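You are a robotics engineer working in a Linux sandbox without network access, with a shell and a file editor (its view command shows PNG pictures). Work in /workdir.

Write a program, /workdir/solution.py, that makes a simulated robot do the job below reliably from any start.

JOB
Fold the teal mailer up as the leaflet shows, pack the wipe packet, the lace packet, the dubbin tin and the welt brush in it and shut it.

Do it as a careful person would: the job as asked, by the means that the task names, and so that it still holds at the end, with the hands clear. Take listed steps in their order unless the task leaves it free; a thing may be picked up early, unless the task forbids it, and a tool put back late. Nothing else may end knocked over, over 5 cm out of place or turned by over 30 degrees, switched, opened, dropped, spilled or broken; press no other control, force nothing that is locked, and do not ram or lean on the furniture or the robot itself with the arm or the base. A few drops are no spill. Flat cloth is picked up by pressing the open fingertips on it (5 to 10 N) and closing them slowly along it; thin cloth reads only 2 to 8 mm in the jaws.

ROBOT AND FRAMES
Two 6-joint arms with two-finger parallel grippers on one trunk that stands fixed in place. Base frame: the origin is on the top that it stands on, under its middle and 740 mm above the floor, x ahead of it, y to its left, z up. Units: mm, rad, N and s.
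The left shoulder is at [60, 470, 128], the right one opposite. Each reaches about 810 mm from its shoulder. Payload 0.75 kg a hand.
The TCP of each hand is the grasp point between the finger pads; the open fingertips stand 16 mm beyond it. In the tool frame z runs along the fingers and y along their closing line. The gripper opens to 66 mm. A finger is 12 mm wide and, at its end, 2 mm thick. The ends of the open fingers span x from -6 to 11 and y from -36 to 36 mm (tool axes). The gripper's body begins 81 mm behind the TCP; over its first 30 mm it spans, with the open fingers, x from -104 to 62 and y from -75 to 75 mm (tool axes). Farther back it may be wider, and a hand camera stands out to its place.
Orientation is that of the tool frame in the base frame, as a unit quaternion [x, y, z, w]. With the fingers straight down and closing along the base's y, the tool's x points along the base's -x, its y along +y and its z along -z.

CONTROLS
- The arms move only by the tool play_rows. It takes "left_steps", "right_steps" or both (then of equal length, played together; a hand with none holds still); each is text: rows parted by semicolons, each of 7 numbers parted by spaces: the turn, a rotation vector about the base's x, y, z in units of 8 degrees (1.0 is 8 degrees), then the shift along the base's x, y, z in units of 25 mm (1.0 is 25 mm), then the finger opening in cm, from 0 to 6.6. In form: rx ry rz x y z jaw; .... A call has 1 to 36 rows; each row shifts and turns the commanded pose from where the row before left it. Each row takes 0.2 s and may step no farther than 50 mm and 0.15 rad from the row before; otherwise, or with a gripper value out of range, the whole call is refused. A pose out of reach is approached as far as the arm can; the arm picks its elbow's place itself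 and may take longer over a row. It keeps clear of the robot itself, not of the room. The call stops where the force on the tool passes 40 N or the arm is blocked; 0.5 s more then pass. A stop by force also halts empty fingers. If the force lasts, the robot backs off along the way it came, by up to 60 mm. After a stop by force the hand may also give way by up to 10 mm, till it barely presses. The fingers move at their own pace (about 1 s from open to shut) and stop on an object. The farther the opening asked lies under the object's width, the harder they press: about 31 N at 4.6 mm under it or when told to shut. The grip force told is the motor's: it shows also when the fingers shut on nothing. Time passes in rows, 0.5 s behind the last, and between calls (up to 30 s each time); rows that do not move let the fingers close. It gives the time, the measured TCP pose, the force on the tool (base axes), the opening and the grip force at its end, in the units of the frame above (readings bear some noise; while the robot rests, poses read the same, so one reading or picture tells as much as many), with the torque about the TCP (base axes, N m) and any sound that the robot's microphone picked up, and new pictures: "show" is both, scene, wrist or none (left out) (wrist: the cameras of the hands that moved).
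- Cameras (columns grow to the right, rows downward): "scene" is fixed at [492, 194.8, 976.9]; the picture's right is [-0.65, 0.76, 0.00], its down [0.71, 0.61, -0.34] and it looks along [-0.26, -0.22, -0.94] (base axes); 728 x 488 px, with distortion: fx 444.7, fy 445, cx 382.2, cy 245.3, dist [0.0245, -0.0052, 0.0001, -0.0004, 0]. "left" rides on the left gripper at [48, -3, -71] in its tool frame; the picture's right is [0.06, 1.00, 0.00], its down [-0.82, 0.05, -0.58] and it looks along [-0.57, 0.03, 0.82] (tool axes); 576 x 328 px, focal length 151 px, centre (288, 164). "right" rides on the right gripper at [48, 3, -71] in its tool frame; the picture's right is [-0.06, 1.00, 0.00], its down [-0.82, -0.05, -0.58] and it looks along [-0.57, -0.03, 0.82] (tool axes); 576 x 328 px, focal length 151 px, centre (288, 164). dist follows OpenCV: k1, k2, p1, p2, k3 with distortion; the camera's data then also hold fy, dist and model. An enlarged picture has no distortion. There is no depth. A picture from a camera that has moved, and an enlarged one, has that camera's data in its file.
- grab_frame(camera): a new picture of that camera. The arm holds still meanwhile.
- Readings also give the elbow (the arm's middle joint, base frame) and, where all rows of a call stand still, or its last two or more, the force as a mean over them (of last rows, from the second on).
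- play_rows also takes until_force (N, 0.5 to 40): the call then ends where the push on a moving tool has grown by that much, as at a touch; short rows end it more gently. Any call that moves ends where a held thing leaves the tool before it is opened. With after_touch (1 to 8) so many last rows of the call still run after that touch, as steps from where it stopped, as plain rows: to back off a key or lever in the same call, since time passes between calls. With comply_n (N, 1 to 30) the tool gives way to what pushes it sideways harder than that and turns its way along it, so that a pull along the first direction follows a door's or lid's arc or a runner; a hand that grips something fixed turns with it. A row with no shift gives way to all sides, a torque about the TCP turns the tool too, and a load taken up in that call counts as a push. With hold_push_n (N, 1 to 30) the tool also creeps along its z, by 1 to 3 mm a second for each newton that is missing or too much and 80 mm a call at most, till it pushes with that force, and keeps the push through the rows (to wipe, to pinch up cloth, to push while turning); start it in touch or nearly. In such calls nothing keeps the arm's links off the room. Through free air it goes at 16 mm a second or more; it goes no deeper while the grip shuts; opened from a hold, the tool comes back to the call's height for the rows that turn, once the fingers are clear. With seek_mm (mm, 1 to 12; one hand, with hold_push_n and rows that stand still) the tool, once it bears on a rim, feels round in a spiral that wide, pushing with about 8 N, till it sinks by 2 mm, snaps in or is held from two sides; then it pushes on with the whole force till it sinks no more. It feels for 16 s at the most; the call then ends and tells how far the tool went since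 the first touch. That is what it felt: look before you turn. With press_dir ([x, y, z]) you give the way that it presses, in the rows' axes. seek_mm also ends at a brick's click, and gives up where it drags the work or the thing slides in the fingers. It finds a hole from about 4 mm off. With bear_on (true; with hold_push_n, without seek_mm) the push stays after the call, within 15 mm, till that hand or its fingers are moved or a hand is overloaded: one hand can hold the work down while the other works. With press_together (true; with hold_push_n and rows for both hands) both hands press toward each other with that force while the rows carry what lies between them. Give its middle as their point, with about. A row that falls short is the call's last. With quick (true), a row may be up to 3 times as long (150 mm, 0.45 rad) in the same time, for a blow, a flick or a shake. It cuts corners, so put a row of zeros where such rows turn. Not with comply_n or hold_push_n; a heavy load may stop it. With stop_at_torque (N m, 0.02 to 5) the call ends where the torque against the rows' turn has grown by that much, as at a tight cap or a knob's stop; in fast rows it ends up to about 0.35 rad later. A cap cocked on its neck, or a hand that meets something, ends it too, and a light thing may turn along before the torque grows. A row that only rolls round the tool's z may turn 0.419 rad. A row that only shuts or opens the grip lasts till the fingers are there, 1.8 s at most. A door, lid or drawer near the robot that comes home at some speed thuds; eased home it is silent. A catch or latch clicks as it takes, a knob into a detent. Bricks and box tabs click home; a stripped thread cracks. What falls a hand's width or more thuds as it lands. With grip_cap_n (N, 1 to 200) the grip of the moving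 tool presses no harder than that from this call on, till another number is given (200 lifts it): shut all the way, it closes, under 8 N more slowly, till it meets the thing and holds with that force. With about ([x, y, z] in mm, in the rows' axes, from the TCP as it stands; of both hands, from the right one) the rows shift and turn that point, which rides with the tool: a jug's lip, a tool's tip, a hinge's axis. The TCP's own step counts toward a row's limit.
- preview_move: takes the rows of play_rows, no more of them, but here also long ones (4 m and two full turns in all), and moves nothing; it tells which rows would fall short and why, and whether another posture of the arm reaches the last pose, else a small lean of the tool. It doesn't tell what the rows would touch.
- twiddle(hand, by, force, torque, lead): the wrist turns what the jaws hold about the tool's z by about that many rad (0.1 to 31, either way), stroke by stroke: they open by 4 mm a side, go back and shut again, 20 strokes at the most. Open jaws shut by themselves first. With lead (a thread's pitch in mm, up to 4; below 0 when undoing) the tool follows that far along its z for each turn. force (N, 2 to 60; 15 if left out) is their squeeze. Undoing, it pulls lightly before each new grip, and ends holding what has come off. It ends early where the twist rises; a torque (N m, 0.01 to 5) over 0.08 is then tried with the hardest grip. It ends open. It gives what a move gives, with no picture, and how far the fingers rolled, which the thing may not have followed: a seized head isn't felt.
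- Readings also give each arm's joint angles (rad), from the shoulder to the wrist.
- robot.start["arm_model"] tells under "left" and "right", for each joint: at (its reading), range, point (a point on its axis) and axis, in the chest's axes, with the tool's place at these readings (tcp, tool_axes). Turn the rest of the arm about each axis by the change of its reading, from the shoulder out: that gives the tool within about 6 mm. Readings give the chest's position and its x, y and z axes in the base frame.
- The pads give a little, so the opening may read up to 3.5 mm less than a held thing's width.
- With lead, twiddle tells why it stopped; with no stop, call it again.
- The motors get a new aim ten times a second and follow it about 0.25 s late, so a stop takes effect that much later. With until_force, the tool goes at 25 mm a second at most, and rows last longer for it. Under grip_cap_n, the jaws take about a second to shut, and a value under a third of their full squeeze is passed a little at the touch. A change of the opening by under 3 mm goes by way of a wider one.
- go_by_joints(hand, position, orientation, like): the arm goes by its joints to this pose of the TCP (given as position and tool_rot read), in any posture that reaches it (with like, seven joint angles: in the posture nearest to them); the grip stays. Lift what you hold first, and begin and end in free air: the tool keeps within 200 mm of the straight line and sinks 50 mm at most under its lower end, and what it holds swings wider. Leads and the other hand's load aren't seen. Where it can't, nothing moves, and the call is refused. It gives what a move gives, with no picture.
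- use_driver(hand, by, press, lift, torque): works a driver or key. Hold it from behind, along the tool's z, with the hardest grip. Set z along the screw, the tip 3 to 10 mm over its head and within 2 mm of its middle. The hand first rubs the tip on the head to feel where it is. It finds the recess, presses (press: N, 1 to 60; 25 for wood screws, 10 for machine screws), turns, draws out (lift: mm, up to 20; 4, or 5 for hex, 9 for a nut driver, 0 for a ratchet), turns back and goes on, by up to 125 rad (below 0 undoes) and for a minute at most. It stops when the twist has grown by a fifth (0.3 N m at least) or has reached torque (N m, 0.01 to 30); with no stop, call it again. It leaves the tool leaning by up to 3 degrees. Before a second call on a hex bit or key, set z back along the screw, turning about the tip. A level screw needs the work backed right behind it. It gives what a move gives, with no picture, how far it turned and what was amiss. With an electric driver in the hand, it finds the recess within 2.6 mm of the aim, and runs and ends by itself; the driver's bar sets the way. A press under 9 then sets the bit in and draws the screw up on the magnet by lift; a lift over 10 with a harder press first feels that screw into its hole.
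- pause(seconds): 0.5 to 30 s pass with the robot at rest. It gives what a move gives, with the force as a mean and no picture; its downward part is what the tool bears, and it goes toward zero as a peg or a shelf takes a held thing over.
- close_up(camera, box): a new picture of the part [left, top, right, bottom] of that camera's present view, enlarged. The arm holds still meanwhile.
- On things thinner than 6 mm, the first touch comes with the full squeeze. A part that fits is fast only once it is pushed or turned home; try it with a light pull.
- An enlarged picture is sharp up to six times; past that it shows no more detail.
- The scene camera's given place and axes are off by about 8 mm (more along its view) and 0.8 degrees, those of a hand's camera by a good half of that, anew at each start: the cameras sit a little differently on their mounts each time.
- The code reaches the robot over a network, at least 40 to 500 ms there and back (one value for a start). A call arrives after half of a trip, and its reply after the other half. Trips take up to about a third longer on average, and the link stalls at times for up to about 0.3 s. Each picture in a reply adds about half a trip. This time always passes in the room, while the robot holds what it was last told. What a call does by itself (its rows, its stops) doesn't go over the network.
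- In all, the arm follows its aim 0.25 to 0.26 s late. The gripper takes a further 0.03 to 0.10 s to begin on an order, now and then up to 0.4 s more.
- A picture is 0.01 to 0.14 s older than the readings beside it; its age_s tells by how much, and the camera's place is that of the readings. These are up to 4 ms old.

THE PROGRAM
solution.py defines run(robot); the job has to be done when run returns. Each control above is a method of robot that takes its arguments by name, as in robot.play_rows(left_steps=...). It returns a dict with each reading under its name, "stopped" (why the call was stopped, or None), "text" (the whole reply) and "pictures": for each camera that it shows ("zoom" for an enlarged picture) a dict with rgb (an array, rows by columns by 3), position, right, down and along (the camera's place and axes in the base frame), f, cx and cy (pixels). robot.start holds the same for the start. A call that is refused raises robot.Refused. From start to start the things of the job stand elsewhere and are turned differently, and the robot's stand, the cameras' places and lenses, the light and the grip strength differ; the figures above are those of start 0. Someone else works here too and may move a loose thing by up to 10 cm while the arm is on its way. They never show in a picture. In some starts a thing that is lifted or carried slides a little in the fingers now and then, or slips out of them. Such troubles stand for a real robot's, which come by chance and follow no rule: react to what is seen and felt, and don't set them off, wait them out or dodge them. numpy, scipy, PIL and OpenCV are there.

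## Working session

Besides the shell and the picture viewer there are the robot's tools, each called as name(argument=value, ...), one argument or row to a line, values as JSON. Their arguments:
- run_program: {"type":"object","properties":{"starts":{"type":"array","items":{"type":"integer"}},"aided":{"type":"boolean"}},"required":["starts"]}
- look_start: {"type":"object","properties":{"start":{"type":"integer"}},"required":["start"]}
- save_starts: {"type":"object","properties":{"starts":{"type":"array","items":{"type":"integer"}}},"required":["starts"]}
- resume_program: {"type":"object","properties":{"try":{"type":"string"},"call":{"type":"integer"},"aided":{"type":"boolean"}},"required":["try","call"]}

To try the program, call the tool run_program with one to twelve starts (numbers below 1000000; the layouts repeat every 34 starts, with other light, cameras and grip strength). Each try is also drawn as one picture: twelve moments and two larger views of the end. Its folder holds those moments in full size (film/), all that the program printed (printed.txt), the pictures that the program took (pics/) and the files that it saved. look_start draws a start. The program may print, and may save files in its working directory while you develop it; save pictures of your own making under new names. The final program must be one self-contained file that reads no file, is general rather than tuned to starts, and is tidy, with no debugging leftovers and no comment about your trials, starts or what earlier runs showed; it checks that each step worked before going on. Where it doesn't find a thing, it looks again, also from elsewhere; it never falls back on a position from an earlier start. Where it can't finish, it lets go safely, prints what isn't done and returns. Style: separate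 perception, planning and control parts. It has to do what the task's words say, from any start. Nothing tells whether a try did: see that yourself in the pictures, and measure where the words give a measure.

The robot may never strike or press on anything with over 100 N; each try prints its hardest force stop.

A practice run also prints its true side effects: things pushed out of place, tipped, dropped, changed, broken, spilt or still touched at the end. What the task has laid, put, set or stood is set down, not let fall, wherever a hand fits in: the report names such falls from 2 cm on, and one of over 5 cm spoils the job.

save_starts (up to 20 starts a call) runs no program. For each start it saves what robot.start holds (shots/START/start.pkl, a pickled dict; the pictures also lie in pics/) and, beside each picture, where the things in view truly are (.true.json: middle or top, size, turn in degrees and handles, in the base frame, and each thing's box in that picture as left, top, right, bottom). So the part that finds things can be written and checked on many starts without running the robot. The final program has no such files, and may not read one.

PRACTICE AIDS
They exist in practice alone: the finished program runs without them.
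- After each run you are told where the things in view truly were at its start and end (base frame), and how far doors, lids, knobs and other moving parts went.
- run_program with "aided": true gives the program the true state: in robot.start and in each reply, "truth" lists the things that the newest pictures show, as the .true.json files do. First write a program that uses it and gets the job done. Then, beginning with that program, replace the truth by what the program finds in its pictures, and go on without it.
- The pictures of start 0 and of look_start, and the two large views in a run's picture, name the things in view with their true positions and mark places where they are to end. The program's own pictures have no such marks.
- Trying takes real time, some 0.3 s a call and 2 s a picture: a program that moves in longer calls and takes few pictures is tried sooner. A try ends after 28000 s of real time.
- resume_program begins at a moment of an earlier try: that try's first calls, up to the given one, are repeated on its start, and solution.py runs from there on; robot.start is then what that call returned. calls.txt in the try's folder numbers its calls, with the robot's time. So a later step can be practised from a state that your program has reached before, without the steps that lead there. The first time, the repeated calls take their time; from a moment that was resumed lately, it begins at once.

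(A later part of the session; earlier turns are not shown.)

```bash
cd /workdir && cat ctl.py dev.py
```

```text
HANDS=('left','right')
TIP=16.0
PLAY=np.array([3.5,10.5,8.5,4,4.5,3])/1000
STIFF=np.array([45,265,227,25,70,10.])
EASY=np.array([.9,.3,1.2,0,1.6,0])
class Stuck(Exception): pass
def unit(v):
    v=np.asarray(v,float); return v/np.linalg.norm(v)
def frame(z,y):
    z=unit(z); y=np.asarray(y,float); y=unit(y-z*(y@z)); return np.c_[np.cross(y,z),y,z]
def inv(T): return pose(-T[:3,:3].T@T[:3,3],T[:3,:3].T)
def rotvec(R): return Rot.from_matrix(R).as_rotvec()
def blend(A,B,t): return pose(A[:3,3]+(B[:3,3]-A[:3,3])*t,Rot.from_rotvec(rotvec(B[:3,:3]@A[:3,:3].T)*t).as_matrix()@A[:3,:3])
CAL_SIGMA=np.array([.008,.01,.01,.03,.03,.03, 2,2,2,.01,.01,.01, 4,4,5,.008,.008,.008])
class Arm:
    def __init__(s,name,reply):
        s.name=name;s.cal=np.zeros(18);s.trim=np.zeros(6);s.lead=np.zeros(6)
        s.read(reply);s.resync();s.jaw=min(s.width,66)
        s.mount=inv(s.reading)@View(reply['pictures'][name]).T
    def read(s,r):
        h=s.name;s.reading=pose(r[h+'_position'],Rot.from_quat(r[h+'_tool_rot']).as_matrix())
        q=qof(r,h);fine=ik(h,s.reading[:3,3],s.reading[:3,:3],q)
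        s.q=fine if fine is not None and np.abs(fine-q).max()<0.02 else q
        s.force=np.array(r[h+'_ft_force']);s.width=r[h+'_gripper_width'];s.grip=r[h+'_grasp_force']
    def base(s,cal):
        sh=pose([60,470*SIDE[s.name],0],np.eye(3));return sh@twist(cal[6:12])@inv(sh)
    def true(s,q=None,cal=None):
        cal=s.cal if cal is None else cal
        return s.base(cal)@pose(*fk(s.name,(s.q if q is None else q)+cal[:6]))
    def camera(s,q=None,cal=None):
        cal=s.cal if cal is None else cal
        return s.true(q,cal)@s.mount@twist(cal[12:])
    def joints(s,T,near):
        T=inv(s.base(s.cal))@T;q=ik(s.name,T[:3,3],T[:3,:3],near)
        return None if q is None else q-s.cal[:6]
    def tip(s): return put(s.true(),np.array([0,0,TIP]))
    def miss(s):
        tips=np.array([[0,s.jaw/2,TIP],[0,-s.jaw/2,TIP]]);return np.linalg.norm(put(s.true(),tips)-put(s.goal,tips),axis=1).max()
    def resync(s):
        s.cmd=s.reading.copy();s.aim=s.q.copy();s.sent=s.q.copy();s.loaded=s.q.copy();s.goal=s.true();s.lead=np.zeros(6);s.push=np.zeros(4)
    def reach(s,T,near):
        q=s.joints(T,near)
        if q is None or (q<QLO+0.02).any() or (q>QHI-0.02).any(): raise Stuck(f'the {s.name} hand cannot reach {np.round(T[:3,3])} {q}')
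        return q
    def path(s,T0,q0,T,swing):
        """joint angles along the straight line to T or, with swing, straight through the joints"""
        if swing:
            q=s.reach(T,EASY);return lambda t:q0+(q-q0)*t
        qs=[q0]
        for t in np.arange(1,9)/8: qs.append(s.reach(blend(T0,T,t),qs[-1]))
        return lambda t:s.reach(blend(T0,T,t),qs[int(round(t*8))])
    def row(s,q,push,jaw):
        """the row that takes the soft joints to q while the fingertips exert the force push"""
        p,R,pts,ax=chain(s.name,q)
        loaded=q+np.cross(ax,p+R[:,2]*TIP+R[:,1]*push[3]-pts)@push[:3]/1000/STIFF
        reach=lambda c:-np.cross(ax,c)[:,2]
        sag=reach(pts[3]-pts)*[0,22,27,0,0,0]/1e6+reach(pts[2]-pts)*[0,28,0,0,0,0]/1e6+reach(R[:,2])*[0,3,4,9,2,0]/1e3
        s.lead=np.clip(s.lead+(loaded-s.loaded)/0.0015,-1,1);s.sent=loaded-sag+s.trim+s.lead*PLAY;C=pose(*fk(s.name,s.sent))
        s.jaw,s.goal,s.aim,s.loaded,s.push=jaw,s.true(q),q,loaded,push
        return C
    def step(s,C):
        return np.r_[np.degrees(rotvec(C[:3,:3]@s.cmd[:3,:3].T))/8,(C[:3,3]-s.cmd[:3,3])/25]
class Rig:
    def __init__(s,robot):
        s.r=robot;s.last=robot.start;s.arm={h:Arm(h,s.last) for h in HANDS};s.log=[]
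    def took(s,r):
        s.last=r
        for a in s.arm.values(): a.read(r)
        return r
    def anchor(s,h,T,like=None):
        a=s.arm[h];q=a.joints(T,a.q if like is None else like);a.cmd=pose(*fk(h,q));q0=a.q
        s.took(s.r.go_by_joints(hand=h,position=[float(v) for v in a.cmd[:3,3]],orientation=[float(v) for v in Rot.from_matrix(a.cmd[:3,:3]).as_quat()],like=[float(v) for v in np.insert(q,2,0)]))
        a.lead=np.sign(q-q0);a.aim=q;a.loaded=q;a.sent=q;a.goal=T
    def move(s,speed=150,turn=0.65,hold=0,**kw):
        """each hand: a Way or a list of them; the lists are played in step"""
        way={h:kw.pop(h) for h in HANDS if h in kw}
        way={h:w if isinstance(w,list) else [w] for h,w in way.items()}
        at={h:(s.arm[h].goal,s.arm[h].push,s.arm[h].jaw,s.arm[h].aim) for h in way};rows={h:[] for h in way}
        for i in range(max(map(len,way.values()))):
            paths={};n=1
            for h,ws in way.items():
                if ws[min(i,len(ws)-1)].swing: s.arm[h].trim=s.arm[h].trim*0.4
                w=ws[min(i,len(ws)-1)];a=s.arm[h];T0,F0,j0,q0=at[h];T=T0 if w.pose is None else w.pose
                paths[h]=path=a.path(T0,q0,T,w.swing);j=j0 if w.jaw is None else w.jaw
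                P=[pose(*fk(h,path(t))) for t in np.linspace(0,1,9)]
                far=max(np.linalg.norm(A[:3,3]-B[:3,3]) for A,B in zip(P,P[1:]))*8;wide=max(np.linalg.norm(rotvec(A[:3,:3]@B[:3,:3].T)) for A,B in zip(P,P[1:]))*8
                n=max(n,w.rows,int(np.ceil(max(far/(w.speed or speed),wide/turn)/0.2-1e-6)))
                paths[h]=(path,F0,j0,np.asarray(w.push,float),j,w.rows);at[h]=(T,np.asarray(w.push,float),j,path(1))
            for h,(path,F0,j0,F,j,slow) in paths.items():
                rows[h]+=[(path(t),F0+(F-F0)*t,j0+(j-j0)*t if slow else j) for t in np.arange(1,n+1)/n]
        for h in way: rows[h]+=[rows[h][-1]]*hold
        return s.play(rows,**kw)
    def play(s,rows,show='none',**kw):
        text={h:[] for h in rows}
        for row in zip(*rows.values()):
            steps={}
            for h,r in zip(rows,row): a=s.arm[h];C=a.row(*r);steps[h]=a.step(C);a.cmd=C
            parts=int(max(max(np.linalg.norm(d[:3])/1.05,np.linalg.norm(d[3:])/1.95) for d in steps.values()))+1
            for h,d in steps.items(): text[h]+=[' '.join('%.4f'%v for v in [*d/parts,s.arm[h].jaw/10])]*parts
        n=len(text[h])
        for i in range(0,n,36):
            args={h+'_steps':';'.join(t[i:i+36]) for h,t in text.items()}
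            r=s.took(s.r.play_rows(**args,**kw,show=show if i+36>=n else 'none'))
            short=[k+': '+str(r[k]) for k in r if 'out of reach' in k]
            if r['stopped'] or short:
                print('  !!',r['stopped'],short)
                for a in s.arm.values():
                    if a.name in rows or r['stopped']: a.resync()
                return False
        for h in rows:
            a=s.arm[h];s.log.append((h,0,a.q,a.sent,a.lead,a.trim,a.force,r[h+'_torque']))
        return True
    def settle(s,*hands,within=0.7):
        """in free air: work the joints through their friction until the fingertips stand where they should"""
        for _ in range(4):
            off=[s.arm[h] for h in hands if s.arm[h].miss()>within]
            if not off: return
            for a in off:
                e=a.aim-a.q;far=np.abs(e)>0.0007;along=a.lead*np.sign(e)>0.9
                a.trim=a.trim+np.clip(e,-.015,.015)*far*np.where(along,1,.3);a.lead=np.where(far,np.sign(e),a.lead)
            s.play({a.name:[(a.aim,a.push,a.jaw)] for a in off})
class Way:
    def __init__(s,pose=None,jaw=None,speed=None,push=(0,0,0,0),swing=False,rows=0):
        s.pose,s.jaw,s.speed,s.push,s.swing,s.rows=pose,jaw,speed,push,swing,rows
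def tool(tip,z,y,finger=0.0):
    """tool pose that puts the point `finger` mm along y from the middle of the fingertips at `tip`"""
    R=frame(z,y);return pose(np.asarray(tip,float)-R@[0,finger,TIP],R)
def solve(res,sigma,x=None,rounds=3):
    x=np.zeros(len(sigma)) if x is None else x
    for it in range(rounds):
        r=res(x);J=np.array([(res(x+e*1e-2)-r)/1e-2 for e in np.diag(sigma)]).T;dx=np.zeros(len(x))
        for k in range(6):
            w=1/(1+((r+J@dx)/2.5)**2) if k else np.ones(len(r))
            dx=-np.linalg.solve(J.T@(J*w[:,None])+np.eye(len(x)),J.T@(w*r)+x/sigma)
        x=x+dx*sigma
    return x
def planar(x): return pose([x[0],x[1],0],rz(x[2]))
LOOKS=[((0,150),(0,-.3),0),((60,170),(.3,-.9),60),((-60,130),(-.2,-.7),-70),((-40,170),(0,-1.2),-120),((40,130),(.1,-.2),100),((0,170),(0,-1.1),170),((-90,140),(0,-.4),30),((70,140),(.5,-.4),-40)]
def calibrate(rig,M):
    obs=[]
    for (x,y),(dx,dy),roll in LOOKS:
        way={}
        for h,a in rig.arm.items():
            sd=SIDE[h];p=np.array([np.clip(M[0,3],200,300)+x,sd*y+0.5*M[1,3],110])
            way[h]=Way(tool(p,[dx,sd*dy,-1],[0,1,0])@pose([0,0,0],rz(sd*np.radians(roll-40))),66,swing=True)
        try: rig.move(**way,speed=200,turn=0.68,show='wrist')
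        except Stuck as e: print(e);continue
        for h,pic in rig.last['pictures'].items():
            a=rig.arm[h];v=View(pic);T=inv(M)@a.true();K=a.mount@twist(a.cal[12:])
            x,i=fit([v],lambda x:([T@twist(x)@K],{}),[12,12,12,.08,.08,.08],reaches=(30,30,25,18,12,8,5,3,2,1.5))
            print(h,i['n'],round(i['rms'],2),x[:3],np.degrees(x[3:]))
            if i['n']>60: obs.append((h,a.q,T@twist(x)@K,K,np.linalg.inv(np.linalg.cholesky(i['cov']+np.diag([.3,.3,.3,.002,.002,.002])**2))))
    def res(x):
        Mi=inv(M@planar(x[36:]));out=[]
        for h,q,C,K,W in obs:
            D=K@inv(C)@Mi@rig.arm[h].camera(q,x[:18] if h=='left' else x[18:36])@inv(K);out.append(W@np.r_[D[:3,3],rotvec(D[:3,:3])])
        return np.concatenate(out)
    x=solve(res,np.r_[CAL_SIGMA,CAL_SIGMA,10,10,.02])
    print('cal rms',res(x).std(),x[36:]*[1,1,57])
    for h,c in zip(HANDS,(x[:18],x[18:36])):
        a=rig.arm[h];a.cal=c;a.goal=a.true(a.aim);print(h,c/CAL_SIGMA)
    return M@planar(x[36:])
import pickle,os,time
np.set_printoptions(precision=1,suppress=True,linewidth=200)
def true_M(r):
    m=[t for t in r['truth'] if t['name']=='teal mailer'][0];return planar([*m['centre'][:2],np.radians(m['yaw']-90)])
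def vs(v,d=1): return '('+' '.join('%.*f'%(d,x) for x in v)+')'
def true_angles(r):
    A={}
    for t in r.get('truth',[]):
        if 'now' in t:
            n=t['name'][12:];sd='+' if 'right' in n else '-' if 'left' in n else ''
            n=n.replace('right ','').replace('left ','').replace(' wall','').replace('wall ','').replace('lid w','w').replace(' flap','')
            A[n+sd]=t['now']
    return A
def tell(rig,M=None,msg="",hands=HANDS,watch=None):
    T={t['name']:t for t in rig.last.get('truth',[])};m=T.get('teal mailer')
    if MUTE: TOLD.update(true_angles(rig.last));return
    s=f"{msg} #{rig.r._n-1}"
    for h in hands:
        a=rig.arm[h];Mi=inv(M) if M is not None else np.eye(4)
        s+=f" {h[0]}{vs(put(Mi,a.tip()),0)} e{vs(Mi[:3,:3]@(a.true()[:3,3]-a.goal[:3,3]),0)} F{vs(Mi[:3,:3]@a.force,0)} w{a.width:.0f}"
    if m: s+=f" | {vs(m['centre'],0)} {m['yaw']:.0f} {m['tilt']} "
    A=true_angles(rig.last);ch={n:v for n,v in A.items() if abs(v-TOLD.get(n,0))>0.9};TOLD.update(ch)
    s+=' '.join(f"{n.replace('front ','f').replace('back ','b')}={v:.0f}" for n,v in sorted(ch.items()))
    for key in rig.last:
        if 'sound' in key or 'hear' in key: s+=f' {key}:{rig.last[key]}'
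    print(s,*[l for l in rig.last.get('text','').splitlines() if 'click' in l or 'sound' in l or 'thud' in l])
def save(name,rig,*extra):
    pickle.dump(({h:a.__dict__ for h,a in rig.arm.items()},extra,rig.log),open(name+'.pkl','wb'))
    print('SAVED',name,'at call',rig.r._n-1,'t',rig.last['time_s'])
def restore(path,robot):
    arms,extra,log=pickle.load(open(path,'rb'));rig=Rig.__new__(Rig);rig.r=robot;rig.last=robot.start;rig.log=[];rig.arm={}
    for h,d in arms.items(): a=Arm.__new__(Arm);a.__dict__.update(d);rig.arm[h]=a;a.__dict__.setdefault('push',np.zeros(4));a.__dict__.setdefault('trim',np.zeros(6));a.__dict__.setdefault('loaded',a.aim)
    return rig,*extra
def quiet(run):
    def wrapped(robot):
        import builtins,traceback
        f=open('log.txt','w');p=builtins.print
        builtins.print=lambda *a,**k:p(*a,file=f,flush=True)
        try: run(robot)
        except Exception: f.write("\n".join(l[:150] for l in traceback.format_exc().splitlines()[-7:] if "^^" not in l and "~~" not in l))
        builtins.print=p;f.close()
    wrapped.inner=run;return wrapped
def locate(rig,M,SC,half=270):
    v0=View(pickle.load(open('/workdir/shots/23/start.pkl','rb'))['pictures']['scene'])
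    u,d=v0.project(put(M,np.array([-40,0,20])),SC);r=half*v0.f/d
    v=View(rig.r.close_up(camera='scene',box=[int(max(0,u[0]-r)),int(max(0,u[1]-r*.8)),int(min(728,u[0]+r)),int(min(488,u[1]+r*.8))])['pictures']['zoom'])
    C=SC@inv(v0.T)@v.T;A=ANG;A.update(true_angles(rig.last))
    x,i=fit([v],lambda x:([inv(M@planar(x))@C],A),[8,8,.05],reaches=(12,8,5,3,2,1.5))
    M=M@planar(x)
    if not MUTE: print('  at',vs(M[:2,3]),'%.1f'%np.degrees(rotvec(M[:3,:3])[2]),i['n'])
    return M
ANG={};TOLD={};MUTE=[]
def need(name,lo,hi=999):
    if not globals().get("DRY") and not lo<=TOLD.get(name,0)<=hi: raise Stuck((name,TOLD.get(name,0)))
```

resume_program(
  try="040_start23",
  call=104,
  aided=true,
)

```text
start 23: the program ran to its end; ended at 428 s after 70 calls; force stops 0; side effects: kit mailer left back ear is still touched; kit mailer right inner is still touched; picture: runs/041_start23/film.png
truly, at the start (base frame, mm): teal mailer middle [228.0, 7.0, 2.0], turned 88.0 degrees; wipe packet middle [173.0, 325.0, 9.0], turned 32.0 degrees; teal mailer inside top [224.0, 7.0, 3.0], turned 88.0 degrees; lace packet middle [69.0, 249.0, 9.0], turned -11.0 degrees; dubbin tin middle [171.0, -372.0, 9.0], turned -29.0 degrees; welt brush middle [247.0, -301.0, 10.0], turned 85.0 degrees; teal mailer left front ear middle [313.0, -117.0, 2.0], turned to -0.0 degrees (shut 90.0, open 0.0); teal mailer right front ear middle [320.0, 125.0, 2.0], turned to -0.0 degrees (shut 90.0, open 0.0); teal mailer left inner wall middle [222.0, -190.0, 2.0], turned to 0.0 degrees (shut 90.0, open 0.0); teal mailer front wall middle [317.0, 4.0, 2.0], turned to 0.0 degrees (shut 90.0, open 0.0); teal mailer left wall top middle [223.0, -156.0, 2.0], turned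 to 0.0 degrees (shut 90.0, open 0.0); teal mailer left outer wall middle [224.0, -122.0, 2.0], turned to -0.0 degrees (shut 90.0, open 0.0); teal mailer right outer wall middle [232.0, 135.0, 2.0], turned to -0.0 degrees (shut 90.0, open 0.0); teal mailer right wall top middle [233.0, 169.0, 2.0], turned to 0.0 degrees (shut 90.0, open 0.0); teal mailer right inner wall middle [234.0, 203.0, 2.0], turned to 0.0 degrees (shut 90.0, open 0.0); teal mailer right back ear middle [143.0, 130.0, 2.0], turned to 0.0 degrees (shut 90.0, open 0.0)
truly, at the end (base frame, mm): teal mailer middle [351.0, -7.0, 2.0], turned 92.0 degrees; wipe packet middle [173.0, 325.0, 9.0], turned 32.0 degrees; teal mailer inside top [347.0, -7.0, 3.0], turned 92.0 degrees; lace packet middle [69.0, 249.0, 9.0], turned -11.0 degrees; welt brush middle [247.0, -301.0, 10.0], turned 85.0 degrees; teal mailer right inner wall middle [347.0, 109.0, 91.0], turned to -0.1 degrees (shut 90.0, open 0.0); teal mailer left back ear middle [321.0, -105.0, 31.0], turned to 85.1 degrees (shut 90.0, open 0.0); teal mailer left front ear middle [389.0, -99.0, 33.0], turned to 94.2 degrees (shut 90.0, open 0.0); teal mailer left outer wall middle [355.0, -136.0, 2.0], turned to 0.4 degrees (shut 90.0, open 0.0); teal mailer right wall top middle [347.0, 118.0, 59.0], turned to 42.7 degrees (shut 90.0, open 0.0); teal mailer right lid wing middle [287.0, 101.0, 121.0], turned to -1.5 degrees (shut 90.0, open 0.0); teal mailer left wall top middle [356.0, -170.0, 2.0], turned to 0.0 degrees (shut 90.0, open 0.0); teal mailer right outer wall middle [348.0, 105.0, 29.0], turned to 62.9 degrees (shut 90.0, open 0.0); teal mailer right front ear middle [383.0, 89.0, 33.0], turned to 89.3 degrees (shut 90.0, open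 0.0); teal mailer left lid wing middle [295.0, -118.0, 121.0], turned to 0.5 degrees (shut 90.0, open 0.0); teal mailer right back ear middle [315.0, 88.0, 31.0], turned to 88.6 degrees (shut 90.0, open 0.0)
truly, parts that move: teal mailer left front ear turns from 90 (shut) to 0 (open) degrees: -0 at the start, -77.3 to 172 on the way, 94.2 at the end; teal mailer right front ear turns from 90 (shut) to 0 (open) degrees: -0 at the start, -77.3 to 172 on the way, 89.3 at the end; teal mailer left inner wall turns from 90 (shut) to 0 (open) degrees: 0 at the start, 0 to 0 on the way, -0 at the end; teal mailer front wall turns from 90 (shut) to 0 (open) degrees: 0 at the start, 0 to 161.2 on the way, 86 at the end; teal mailer left wall top turns from 90 (shut) to 0 (open) degrees: 0 at the start, -0.1 to 0 on the way, 0 at the end; teal mailer left outer wall turns from 90 (shut) to 0 (open) degrees: -0 at the start, -0 to 0.7 on the way, 0.4 at the end; teal mailer right outer wall turns from 90 (shut) to 0 (open) degrees: -0 at the start, -0 to 91.1 on the way, 62.9 at the end; teal mailer right wall top turns from 90 (shut) to 0 (open) degrees: 0 at the start, 0 to 90.7 on the way, 42.7 at the end
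```

```bash
cd /workdir && ./lg; cat kin.py model.py; cat tools/dry.py
```

```text
runs/041_start23
{'inner-': -0.0, 'inner+': 1.3, 'top+': 47.0, 'top-': 0.0, 'outer+': 42.3, 'outer-': 0.1, 'front ear+': 94.2, 'front ear-': 94.3, 'back ear-': 84.7, 'back ear+': 90.0, 'front': 86.0, 'back': 68.6, 'wing-': 0.5, 'lid': -1.6}
  at (347.6 -1.4) 1.9 259
more #53 r(-17 -99 34) e(2 -1 2) F(-4 -0 7) w2 | (348 0 2) 92 0 back=89 bear-=84
  at (347.5 -1.5) 2.1 162
more #55 r(-17 -100 33) e(2 -1 -0) F(4 6 7) w2 | (348 0 2) 92 0 bear-=83
  at (347.3 -1.5) 2.1 162
SAVED d at call 56 t 398.1
ready g0.1 #61 l(5 126 51) e(0 -0 0) F(1 1 1) w66 | (347 -1 2) 93 0 bear+=88
up g0.4 #62 l(12 82 66) e(7 5 0) F(-3 7 2) w66 | (351 -6 2) 91 0 bear+=88 bear-=86 inner+=-0 outer+=74 top+=36
30 g0.8 #63 l(6 81 41) e(1 2 -2) F(-3 6 0) w43 | (350 -6 2) 92 0 inner+=-1 outer+=79
72 g10.2 #64 l(7 90 31) e(2 1 6) F(1 -3 7) w24 | (350 -6 2) 92 0 outer+=77 top+=39
90 g18.9 #65 l(7 94 34) e(2 -1 11) F(0 1 14) w17 | (350 -6 2) 92 0 fear+=91 outer+=76 top+=32
shut g17.3 #66 l(7 94 34) e(2 -1 11) F(0 2 13) w16 | (350 -6 2) 92 0 
press g17.3 #68 l(7 95 33) e(2 0 11) F(-2 6 36) w16 | (351 -7 2) 92 0 bear-=85 fear+=89 outer+=75 top+=33
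open g1.4 #69 l(10 94 33) e(4 -0 11) F(-2 3 1) w25 | (351 -7 2) 92 0 outer+=71 top+=37
end #70 l(8 96 98) e(3 1 -4) F(1 -1 -3) w25 r(-15 -104 33) e(4 -5 -0) F(1 -0 3) w2 | (351 -7 2) 92 0 inner+=-0 outer+=63 top+=42 wing+=-2
SAVED e at call 70 t 427.6
import numpy as np
from scipy.spatial.transform import Rotation as Rot
SIDE={'left':1.0,'right':-1.0}
def rx(a): c,s=np.cos(a),np.sin(a); return np.array([[1,0,0],[0,c,-s],[0,s,c]])
def ry(a): c,s=np.cos(a),np.sin(a); return np.array([[c,0,s],[0,1,0],[-s,0,c]])
def rz(a): c,s=np.cos(a),np.sin(a); return np.array([[c,-s,0],[s,c,0],[0,0,1]])
UPPER,FORE,HAND,BEND=305.85,300.0,199.7,1.3748
FLANGE=np.array([[0,0,1.],[0,1,0],[-1,0,0]])
QLO=np.array([-3.054,-1.815,0.035,-3.054,-1.832,-3.054]);QHI=np.array([3.054,1.221,3.106,3.054,2.199,3.054])
def chain(h,q):
    m=-SIDE[h]
    sh=np.array([60,470*SIDE[h],128.])
    R0=rz(m*q[0]); el=sh+R0@ry(q[1]-BEND)[:,0]*UPPER
    R2=R0@ry(q[1]+q[2]-np.pi/2); wr=el+R2[:,0]*FORE
    R3=R2@rx(m*q[3]); R4=R3@ry(q[4]); R=R4@rx(m*q[5])@FLANGE
    pts=np.array([sh,sh,el,wr,wr,wr]); ax=np.array([[0,0,m],R0[:,1],R0[:,1],m*R2[:,0],R3[:,1],m*R4[:,0]])
    return wr+R[:,2]*HAND,R,pts,ax
def fk(h,q): return chain(h,q)[:2]
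def jac(h,q):
    p,R,pts,ax=chain(h,q); return np.r_[np.cross(ax,p-pts).T,ax.T]
def ik(h,p,R,near):
    m=-SIDE[h]
    w=p-R[:,2]*HAND-np.array([60,470*SIDE[h],128.])
    d=np.linalg.norm(w)
    if d>UPPER+FORE-0.5: return None
    q0=m*np.arctan2(w[1],w[0]); e=np.arctan2(w[2],np.hypot(w[0],w[1]))
    a=np.arccos((UPPER**2+d*d-FORE**2)/(2*UPPER*d)); b=np.arccos((FORE**2+d*d-UPPER**2)/(2*FORE*d))
    q1=BEND-(e+a); q2=np.pi/2-q1-(e-b)
    W=(rz(m*q0)@ry(q1+q2-np.pi/2)).T@R@FLANGE.T
    best=None
    for s in (1,-1):
        q4=s*np.arccos(np.clip(W[0,0],-1,1)); q3=np.arctan2(s*W[1,0],-s*W[2,0]); q5=np.arctan2(s*W[0,1],s*W[0,2])
        q=np.array([q0,q1,q2,m*q3,q4,m*q5])
        q[[3,5]]+=2*np.pi*np.round((near-q)[[3,5]]/(2*np.pi))
        if best is None or np.abs(q-near).sum()<np.abs(best-near).sum(): best=q
    return best
def qof(r,h): return np.delete(np.array(r[h+'_joint angles'],float),2)
import numpy as np, cv2
from scipy.spatial.transform import Rotation as Rot
CARD=3.0
def _panels():
    P={}
    def add(name,parent,pivot,axis,outline): P[name]=dict(parent=parent,pivot=np.array([*pivot,CARD/2]),axis=np.array([*axis,0.]),outline=np.array(outline,float))
    notch=[(119.7-11*np.sin(a),11*np.cos(a)) for a in np.linspace(0,np.pi,7)]
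    add('floor',None,(0,0),(1,0),[(59,-98.2),(59,98.2),(-59,98.2),(-59,-98.2)])
    add('front','floor',(59,0),(0,-1),[(59,-95),(59,95),(119.7,95)]+notch+[(119.7,-95)])
    add('back','floor',(-59,0),(0,1),[(-59,-95),(-59,95),(-120.4,95),(-120.4,-95)])
    add('lid','back',(-120.4,0),(0,1),[(-120.4,-87.6),(-120.4,87.6),(-235,87.6),(-235,-87.6)])
    add('tuck','lid',(-235,0),(0,1),[(-235,-82.3),(-235,82.3),(-268,82.3),(-279,79.4),(-287,71.3),(-290,60.3),(-290,-60.3),(-287,-71.3),(-279,-79.4),(-268,-82.3)])
    for s,t in ((1,'+'),(-1,'-')):
        def side(name,parent,y,outline): add(name+t,parent,(0,s*y),(s,0),[(a,s*b) for a,b in outline])
        ear=[(62.5,95),(118.2,95),(116,124.8),(101.9,149.4),(66.5,149.4),(62.5,145.4)]
        side('front ear','front',95,ear)
        side('back ear','back',95,[(-a,b) for a,b in ear])
        side('outer','floor',98.2,[(-59,98.2),(59,98.2),(60.4,104),(60.4,159.4),(-60.4,159.4),(-60.4,104)])
        side('top','outer'+t,159.4,[(-56.4,159.4),(56.4,159.4),(56.4,166.1),(-56.4,166.1)])
        side('inner','top'+t,166.1,[(-56.4,166.1),(56.4,166.1),(53.3,224.4),(42,224.4),(40,226),(22,226),(20,224.4),(-20,224.4),(-22,226),(-40,226),(-42,224.4),(-53.3,224.4)])
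        side('wing','lid',87.6,[(-123.3,87.6),(-228,87.6),(-210,138.6),(-171.3,138.6),(-149,125.5),(-135,113),(-126,100)])
    return P
PANELS=_panels()
SLOTS=[np.array([(a*18.7,b*89.2),(a*43.4,b*89.2),(a*43.4,b*93.9),(a*18.7,b*93.9)]) for a in (1,-1) for b in (1,-1)]
def fold(angles):
    """4x4 placement of each panel in the mailer's frame, for crease angles in degrees"""
    F={}
    for n,p in PANELS.items():
        T=np.eye(4)
        if p['parent']:
            a=np.radians(angles.get(n,0.));k=p['axis'];K=np.array([[0,0,k[1]],[0,0,-k[0]],[-k[1],k[0],0]])
            T[:3,:3]+=np.sin(a)*K+(1-np.cos(a))*K@K;T[:3,3]=p['pivot']-T[:3,:3]@p['pivot'];T=F[p['parent']]@T
        F[n]=T
    return F
def inside(poly,xy):
    a,b=poly[:,None],np.roll(poly,-1,0)[:,None];x,y=xy[:,0],xy[:,1]
    dy=b[...,1]-a[...,1]
    cross=((a[...,1]>y)!=(b[...,1]>y))&(x<a[...,0]+(y-a[...,1])*(b[...,0]-a[...,0])/np.where(dy==0,1,dy))
    return cross.sum(0)%2==1
NAMES=list(PANELS)
def _samples(step=4.0):
    S=[]
    for k,(n,p) in enumerate(PANELS.items()):
        for poly,hole in [(p['outline'],False)]+[(s,True) for s in SLOTS if n=='floor']:
            for a,b in zip(poly,np.roll(poly,-1,0)):
                L=np.linalg.norm(b-a);t=(b-a)/L;m=max(1,int(L/step))
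                if L<3: continue
                nrm=np.array([-t[1],t[0]])
                if inside(poly,((a+b)/2+0.2*nrm)[None])[0]!=hole: nrm=-nrm
                for f in (np.arange(m)+.5)/m:
                    x=a+(b-a)*f
                    gap=[d for d in (0.3,5) if any(inside(o['outline'],(x+d*nrm)[None])[0] for o in PANELS.values())] if not hole else [5]
                    S.append([k,*x,*t,*nrm,0.3 in gap,len(gap)>0])
    return np.array(S,float)
SAMPLES=_samples()
class View:
    def __init__(s,pic):
        s.rgb=pic['rgb'];s.f=pic['f'];s.fy=pic.get('fy',pic['f']);s.c=np.array([pic['cx'],pic['cy']]);s.dist=pic.get('dist')
        s.T=np.eye(4);s.T[:3,:3]=Rot.from_matrix(np.c_[pic['right'],pic['down'],pic['along']]).as_matrix();s.T[:3,3]=pic['position']
        im=cv2.GaussianBlur(s.rgb.astype(np.float32),(0,0),0.8)
        s.im=im; s.teal=(im[...,1]-im[...,0])/(im[...,1]+im[...,0]+20)
    def project(s,P,T):
        d=(P-T[:3,3])@T[:3,:3];xy=d[...,:2]/np.maximum(d[...,2:],1e-3)
        if s.dist is not None:
            r2=np.minimum((xy**2).sum(-1,keepdims=True),3);xy=xy*(1+s.dist[0]*r2+s.dist[1]*r2*r2)
        return xy*[s.f,s.fy]+s.c-0.5,d[...,2]
def pose(p,R):
    T=np.eye(4);T[:3,:3]=R;T[:3,3]=p;return T
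def twist(x): return pose(x[:3],Rot.from_rotvec(x[3:6]).as_matrix())
def put(T,P): return P@T[:3,:3].T+T[:3,3]
def edge_points(F,eye,angles):
    """visible outline samples (indices), and the side of the card that faces the eye"""
    k=SAMPLES[:,0].astype(int);FF=np.array([F[n] for n in NAMES])
    loc=np.einsum('kji,kj->ki',FF[:,:3,:3],eye-FF[:,:3,3])
    z=np.where(loc[:,2]>CARD/2,CARD,0.)[k]
    P=place(FF,np.arange(len(k)),z)
    ray=P-eye;ray/=np.linalg.norm(ray,axis=1)[:,None]
    ok=(np.abs((FF[k,:3,2]*ray).sum(1))>0.15)&(SAMPLES[:,7]==0)
    for j,n in enumerate(NAMES):
        L=(P-FF[j,:3,3])@FF[j,:3,:3];a,b=L[:,2]-CARD/2,loc[j,2]-CARD/2
        m=ok&(k!=j)&(a*b<0)&(np.abs(a)>1)
        if m.any():
            t=(a[m]/(a[m]-b))[:,None];ok[np.flatnonzero(m)[inside(PANELS[n]['outline'],(L[m]*(1-t)+loc[j]*t)[:,:2])]]=False
    return np.flatnonzero(ok),z[ok]
def place(FF,idx,z,off=0):
    S=SAMPLES[idx];k=S[:,0].astype(int)
    return np.einsum('nij,nj->ni',FF[k,:3],np.c_[S[:,1:3]+off,z,np.ones(len(k))])
def find_edges(v,C,F,angles,reach):
    """C: camera in the mailer's frame; reach in mm"""
    idx,z=edge_points(F,C[:3,3],angles);FF=np.array([F[n] for n in NAMES]);S=SAMPLES[idx]
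    u,d=v.project(place(FF,idx,z),C);t=v.project(place(FF,idx,z,S[:,3:5]),C)[0]-u;o=v.project(place(FF,idx,z,S[:,5:7]),C)[0]-u
    n=np.c_[-t[:,1],t[:,0]];n/=np.linalg.norm(n,axis=1)[:,None]+1e-9;n*=np.sign((n*o).sum(1))[:,None]
    H,W=v.teal.shape
    ok=(d>20)&(u[:,0]>3)&(u[:,0]<W-4)&(u[:,1]>3)&(u[:,1]<H-4)
    if reach>2.6: ok&=S[:,8]==0
    idx,z,u,n,d=idx[ok],z[ok],u[ok],n[ok],d[ok]
    if not len(idx): return idx,z,u,n,d
    r=np.clip(reach*v.f/d,2.5,70);m=int(r.max())+3;ss=np.arange(-m,m+1)
    X=(u[:,None]+n[:,None]*ss[None,:,None]).astype(np.float32)
    pr=cv2.remap(v.im,X[...,0],X[...,1],cv2.INTER_LINEAR,borderMode=cv2.BORDER_REPLICATE)
    te=(pr[...,1]-pr[...,0])/(pr[...,1]+pr[...,0]+20);lin=pr[...,1]-pr[...,0]
    g=np.zeros_like(te);g[:,1:-1]=lin[:,:-2]-lin[:,2:]
    good=np.zeros(te.shape,bool);good[:,2:-2]=(te[:,:-4]>0.13)&(te[:,4:]<te[:,:-4]-0.12)&(g[:,2:-2]>=g[:,1:-3])&(g[:,2:-2]>=g[:,3:-1])&(g[:,2:-2]>4)
    # the table, or the card's brown cut, must lie beyond the edge
    beyond=np.minimum.reduce([np.roll(te,-j,1) for j in (2,3,4)]) if m>6 else np.roll(te,-2,1)
    good&=(beyond<(-0.035 if reach>2.6 else 0.1))&(np.abs(ss)<=r[:,None])
    sc=np.where(good,np.sqrt(np.abs(g))*(1.5-np.abs(ss)/r[:,None]),0);j=sc.argmax(1);i=np.arange(len(j));ok=sc[i,j]>0
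    j=np.clip(j,1,2*m-1);a,b,c=g[i,j-1],g[i,j],g[i,j+1];sub=np.clip((a-c)/np.minimum(2*(a-2*b+c),-1e-6),-.5,.5)
    hit=u+n*(ss[j]+sub)[:,None]
    return idx[ok],z[ok],hit[ok],n[ok],d[ok]
def fit(views,state,sigma,reaches=(25,18,12,8,5,3,2,1.5),x0=None):
    """state(x) -> (camera poses in the mailer's frame, crease angles); x has a zero-mean prior of width sigma"""
    sigma=np.asarray(sigma,float);x=np.zeros(len(sigma)) if x0 is None else x0.copy()
    for reach in reaches:
        Cs,ang=state(x);F=fold(ang);M=[find_edges(v,C,F,ang,reach) for v,C in zip(views,Cs)]
        def res(x):
            Cs,ang=state(x);F=fold(ang);FF=np.array([F[n] for n in NAMES])
            return np.concatenate([((v.project(place(FF,idx,z),C)[0]-hit)*n).sum(1)*d/v.f for v,C,(idx,z,hit,n,d) in zip(views,Cs,M)])
        r=res(x);J=np.array([(res(x+e*1e-2)-r)/1e-2 for e in np.diag(sigma)]).T.reshape(len(r),len(x))
        sc=reach/5;dx=np.zeros(len(x))
        for it in range(6):
            e=r+J@dx;w=1/(1+(e/(sc*(3 if it<2 else 1)))**2)/max(sc,0.5)**2/4
            A=J.T@(J*w[:,None])+np.eye(len(x));dx=-np.linalg.solve(A,J.T@(w*r)+x/sigma)
        x=x+dx*sigma
    e=r+J@dx
    return x,dict(n=int((np.abs(e)<0.7).sum()),rms=float(np.median(np.abs(e))) if len(e) else 9,cov=np.linalg.inv(A)*np.outer(sigma,sigma),M=M)
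def draw(v,C,ang,M=None,k=1):
    im=cv2.resize(np.ascontiguousarray(v.rgb[:,:,::-1]),None,fx=k,fy=k,interpolation=cv2.INTER_CUBIC);F=fold(ang);idx,z=edge_points(F,C[:3,3],ang)
    u,d=v.project(place(np.array([F[n] for n in NAMES]),idx,z),C)
    for p in u[(d>10)&(np.abs(u).max(1)<5000)]: cv2.circle(im,tuple(np.int32((p+.5)*k)),1,(0,255,255),-1)
    if M is not None:
        for p in M[2]: cv2.circle(im,tuple(np.int32((p+.5)*k)),1,(255,0,255),-1)
    return im
"""dry run: a kinematic stand-in for the robot, reports reach and clearances"""
import sys,pickle; sys.path.insert(0,'/workdir')
import numpy as np
from scipy.spatial import cKDTree
def box(x,y,z,st=6):
    g=np.stack(np.meshgrid(*[np.linspace(a,b,max(2,int((b-a)/st)+1)) for a,b in (x,y,z)],indexing='ij'),-1)
    m=np.ones(g.shape[:3],bool);m[1:-1,1:-1,1:-1]=False;return g[m]
BODY=np.r_[box((-22,22),(-76,76),(-103,-73)),box((40,60),(-9,9),(-95,-75)),box((-110,-60),(-24,24),(-140,-95)),box((-60,50),(-20,20),(-130,-90)),box((-25,25),(-32,32),(-200,-103))]
def fingers(j):
    P=[]
    for z in np.arange(16,-74,-4.):
        f=min(1,(16-z)/71);o=min(26,1.5+(16-z)*24/61);i=max(0,-z*7/60)
        for s in (1,-1):
            P+=[(x,s*(j/2+y),z) for x in np.linspace(-4-23*f,7+23*f,5) for y in (i,o)]+[(x,s*(j/2+(i+o)/2),z) for x in (-4-23*f,7+23*f)]
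    return np.array(P)
def seg_dist(poly,xy):
    a,b=poly[:,None],np.roll(poly,-1,0)[:,None];d=b-a;t=np.clip(((xy-a)*d).sum(-1)/(d*d).sum(-1),0,1)
    return np.linalg.norm(xy-a-t[...,None]*d,axis=-1).min(0)
def clear(g,P,ang,names):
    F=g['fold'](ang);out={}
    for n in names:
        L=g['put'](g['inv'](F[n]),P);o=g['PANELS'][n]['outline'];d=np.where(g['inside'](o,L[:,:2]),0,seg_dist(o,L[:,:2]))
        out[n]=np.hypot(d,np.maximum(0,np.abs(L[:,2]-1.5)-1.5)).min()
    return out
class Fake:
    def __init__(s,g,arms):
        s.g=g;s._n=1;s.t=0;s.T={h:d['cmd'].copy() for h,d in arms.items()};s.q={h:d['q'] for h,d in arms.items()};s.j={h:d['jaw'] for h,d in arms.items()};s.rig=None;s.start=s.reply();s.trace=[]
    def reply(s):
        from scipy.spatial.transform import Rotation as Rot
        r=dict(time_s=s.t,stopped=None,text='',pictures={})
        for h,T in s.T.items():
            q=s.q[h] if s.rig is None else s.rig.arm[h].aim;p,R=s.g['fk'](h,q)
            r.update({h+'_position':p,h+'_tool_rot':Rot.from_matrix(R).as_quat(),h+'_joint angles':np.insert(q,2,0),h+'_ft_force':[0,0,0],h+'_torque':[0,0,0],h+'_gripper_width':round(s.j[h],1),h+'_grasp_force':0})
        return r
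    def close_up(s,**k): s._n+=1
    def grab_frame(s,**k): s._n+=1
    def pause(s,seconds): s._n+=1;s.t+=seconds;return s.reply()
    def play_rows(s,show=None,**kw):
        from scipy.spatial.transform import Rotation as Rot
        s._n+=1;rows={h:np.array([r.split() for r in kw[h+'_steps'].split(';')],float) for h in s.T if h+'_steps' in kw}
        for k in range(len(next(iter(rows.values())))):
            for h,R in rows.items():
                r=R[k];assert np.linalg.norm(r[:3])*8<8.59 and np.linalg.norm(r[3:6])<=2,('row too long',r)
                s.T[h][:3,:3]=Rot.from_rotvec(np.radians(r[:3]*8)).as_matrix()@s.T[h][:3,:3];s.T[h][:3,3]+=r[3:6]*25;s.j[h]=r[6]*10
                s.q[h]=s.g['ik'](h,s.T[h][:3,3],s.T[h][:3,:3],s.q[h])
            s.t+=.2
        while any(s.aims.values()): s.trace.append(tuple({h:v[i] for h,v in d.items()} for d in [{h:s.aims[h].pop(0) if s.aims[h] else (s.rig.arm[h].aim,s.rig.arm[h].jaw) for h in s.T}] for i in (0,1)))
        s.t+=.8;return s.reply()
def main(path):
    g={};exec(open('/workdir/solution.py').read(),g)
    fake=Fake(g,pickle.load(open(path,'rb'))[0]);last=[None]
    def tell(rig,M=None,msg='',hands=None,watch=None):
        if not fake.trace: return
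        gap=1e3;low={h:1e3 for h in fake.T};mast=1e3;w={};Q={h:[] for h in fake.T}
        for q,j in fake.trace:
            P={};B={}
            for h in q:
                T=rig.arm[h].true(q[h]);B[h]=g['put'](T,BODY);Fi=fingers(j[h]);P[h]=np.r_[B[h],g['put'](T,Fi)];Q[h].append(q[h])
                low[h]=min(low[h],B[h][:,2].min(),g['put'](T,Fi[Fi[:,2]<-30])[:,2].min());mast=min(mast,np.hypot(*P[h][:,:2].T).min())
                if watch:
                    for n,d in clear(g,g['put'](g['inv'](M),P[h]),*watch).items(): w[h[0]+':'+n]=min(w.get(h[0]+':'+n,1e3),d)
            gap=min(gap,cKDTree(P['left']).query(P['right'][::2])[0].min())
        print(f"{msg} t={fake.t:.0f} gap {gap:.0f} low {low['left']:.0f} {low['right']:.0f} mast {mast:.0f}",*[f"{h[0]} q4<{np.max(Q[h],0)[4]:.1f} q3,5={Q[h][-1][3]:.1f},{Q[h][-1][5]:.1f}" for h in Q],{k:round(v) for k,v in w.items() if v<15} or '')
        fake.trace=[]
    fake.aims={h:[] for h in fake.T};row=g['Arm'].row;rest=g['restore']
    def row2(a,q,*r): fake.aims[a.name].append((q,r[1]));return row(a,q,*r)
    def rest2(*a): out=rest(*a);fake.rig=out[0];return out
    g['Arm'].row=row2;g['restore']=rest2
    g['tell']=tell;g['locate']=lambda rig,M,*a,**k:M;g['save']=lambda *a:None;g['DRY']=True
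    g['run'].inner(fake)
if __name__=='__main__': main(sys.argv[1])
```

```bash
cd /workdir && ls runs/041_start23 runs/041_start23/film runs/041_start23/pics; tail -20 runs/041_start23/calls.txt | cut -c1-120
```

```text
runs/041_start23:
calls.txt
d.pkl
e.pkl
film
film.png
log.txt
pics
printed.txt
solution.py

runs/041_start23/film:
00_31s.png
01_50s.png
02_66s.png
03_99s.png
04_122s.png
05_148s.png
06_180s.png
07_216s.png
08_256s.png
09_321s.png
10_383s.png
11_428s.png

runs/041_start23/pics:
137_zoom.json
137_zoom.png
138_zoom.json
138_zoom.png
164_zoom.json
164_zoom.png
180_zoom.json
180_zoom.png
182_zoom.json
182_zoom.png
195_zoom.json
195_zoom.png
197_zoom.json
197_zoom.png
199_zoom.json
199_zoom.png
211_zoom.json
211_zoom.png
155 392.4 s play_rows
156 393.0 s close_up
157 396.0 s play_rows
158 396.5 s close_up
159 398.1 s play_rows
160 398.7 s close_up
161 402.8 s play_rows
162 404.0 s play_rows
163 405.3 s play_rows
164 406.6 s play_rows
165 407.9 s play_rows
166 410.9 s play_rows
167 414.1 s play_rows
168 416.6 s play_rows
169 418.9 s play_rows
170 420.6 s play_rows
171 421.2 s close_up
172 423.6 s play_rows
173 425.9 s play_rows
174 427.6 s play_rows
```

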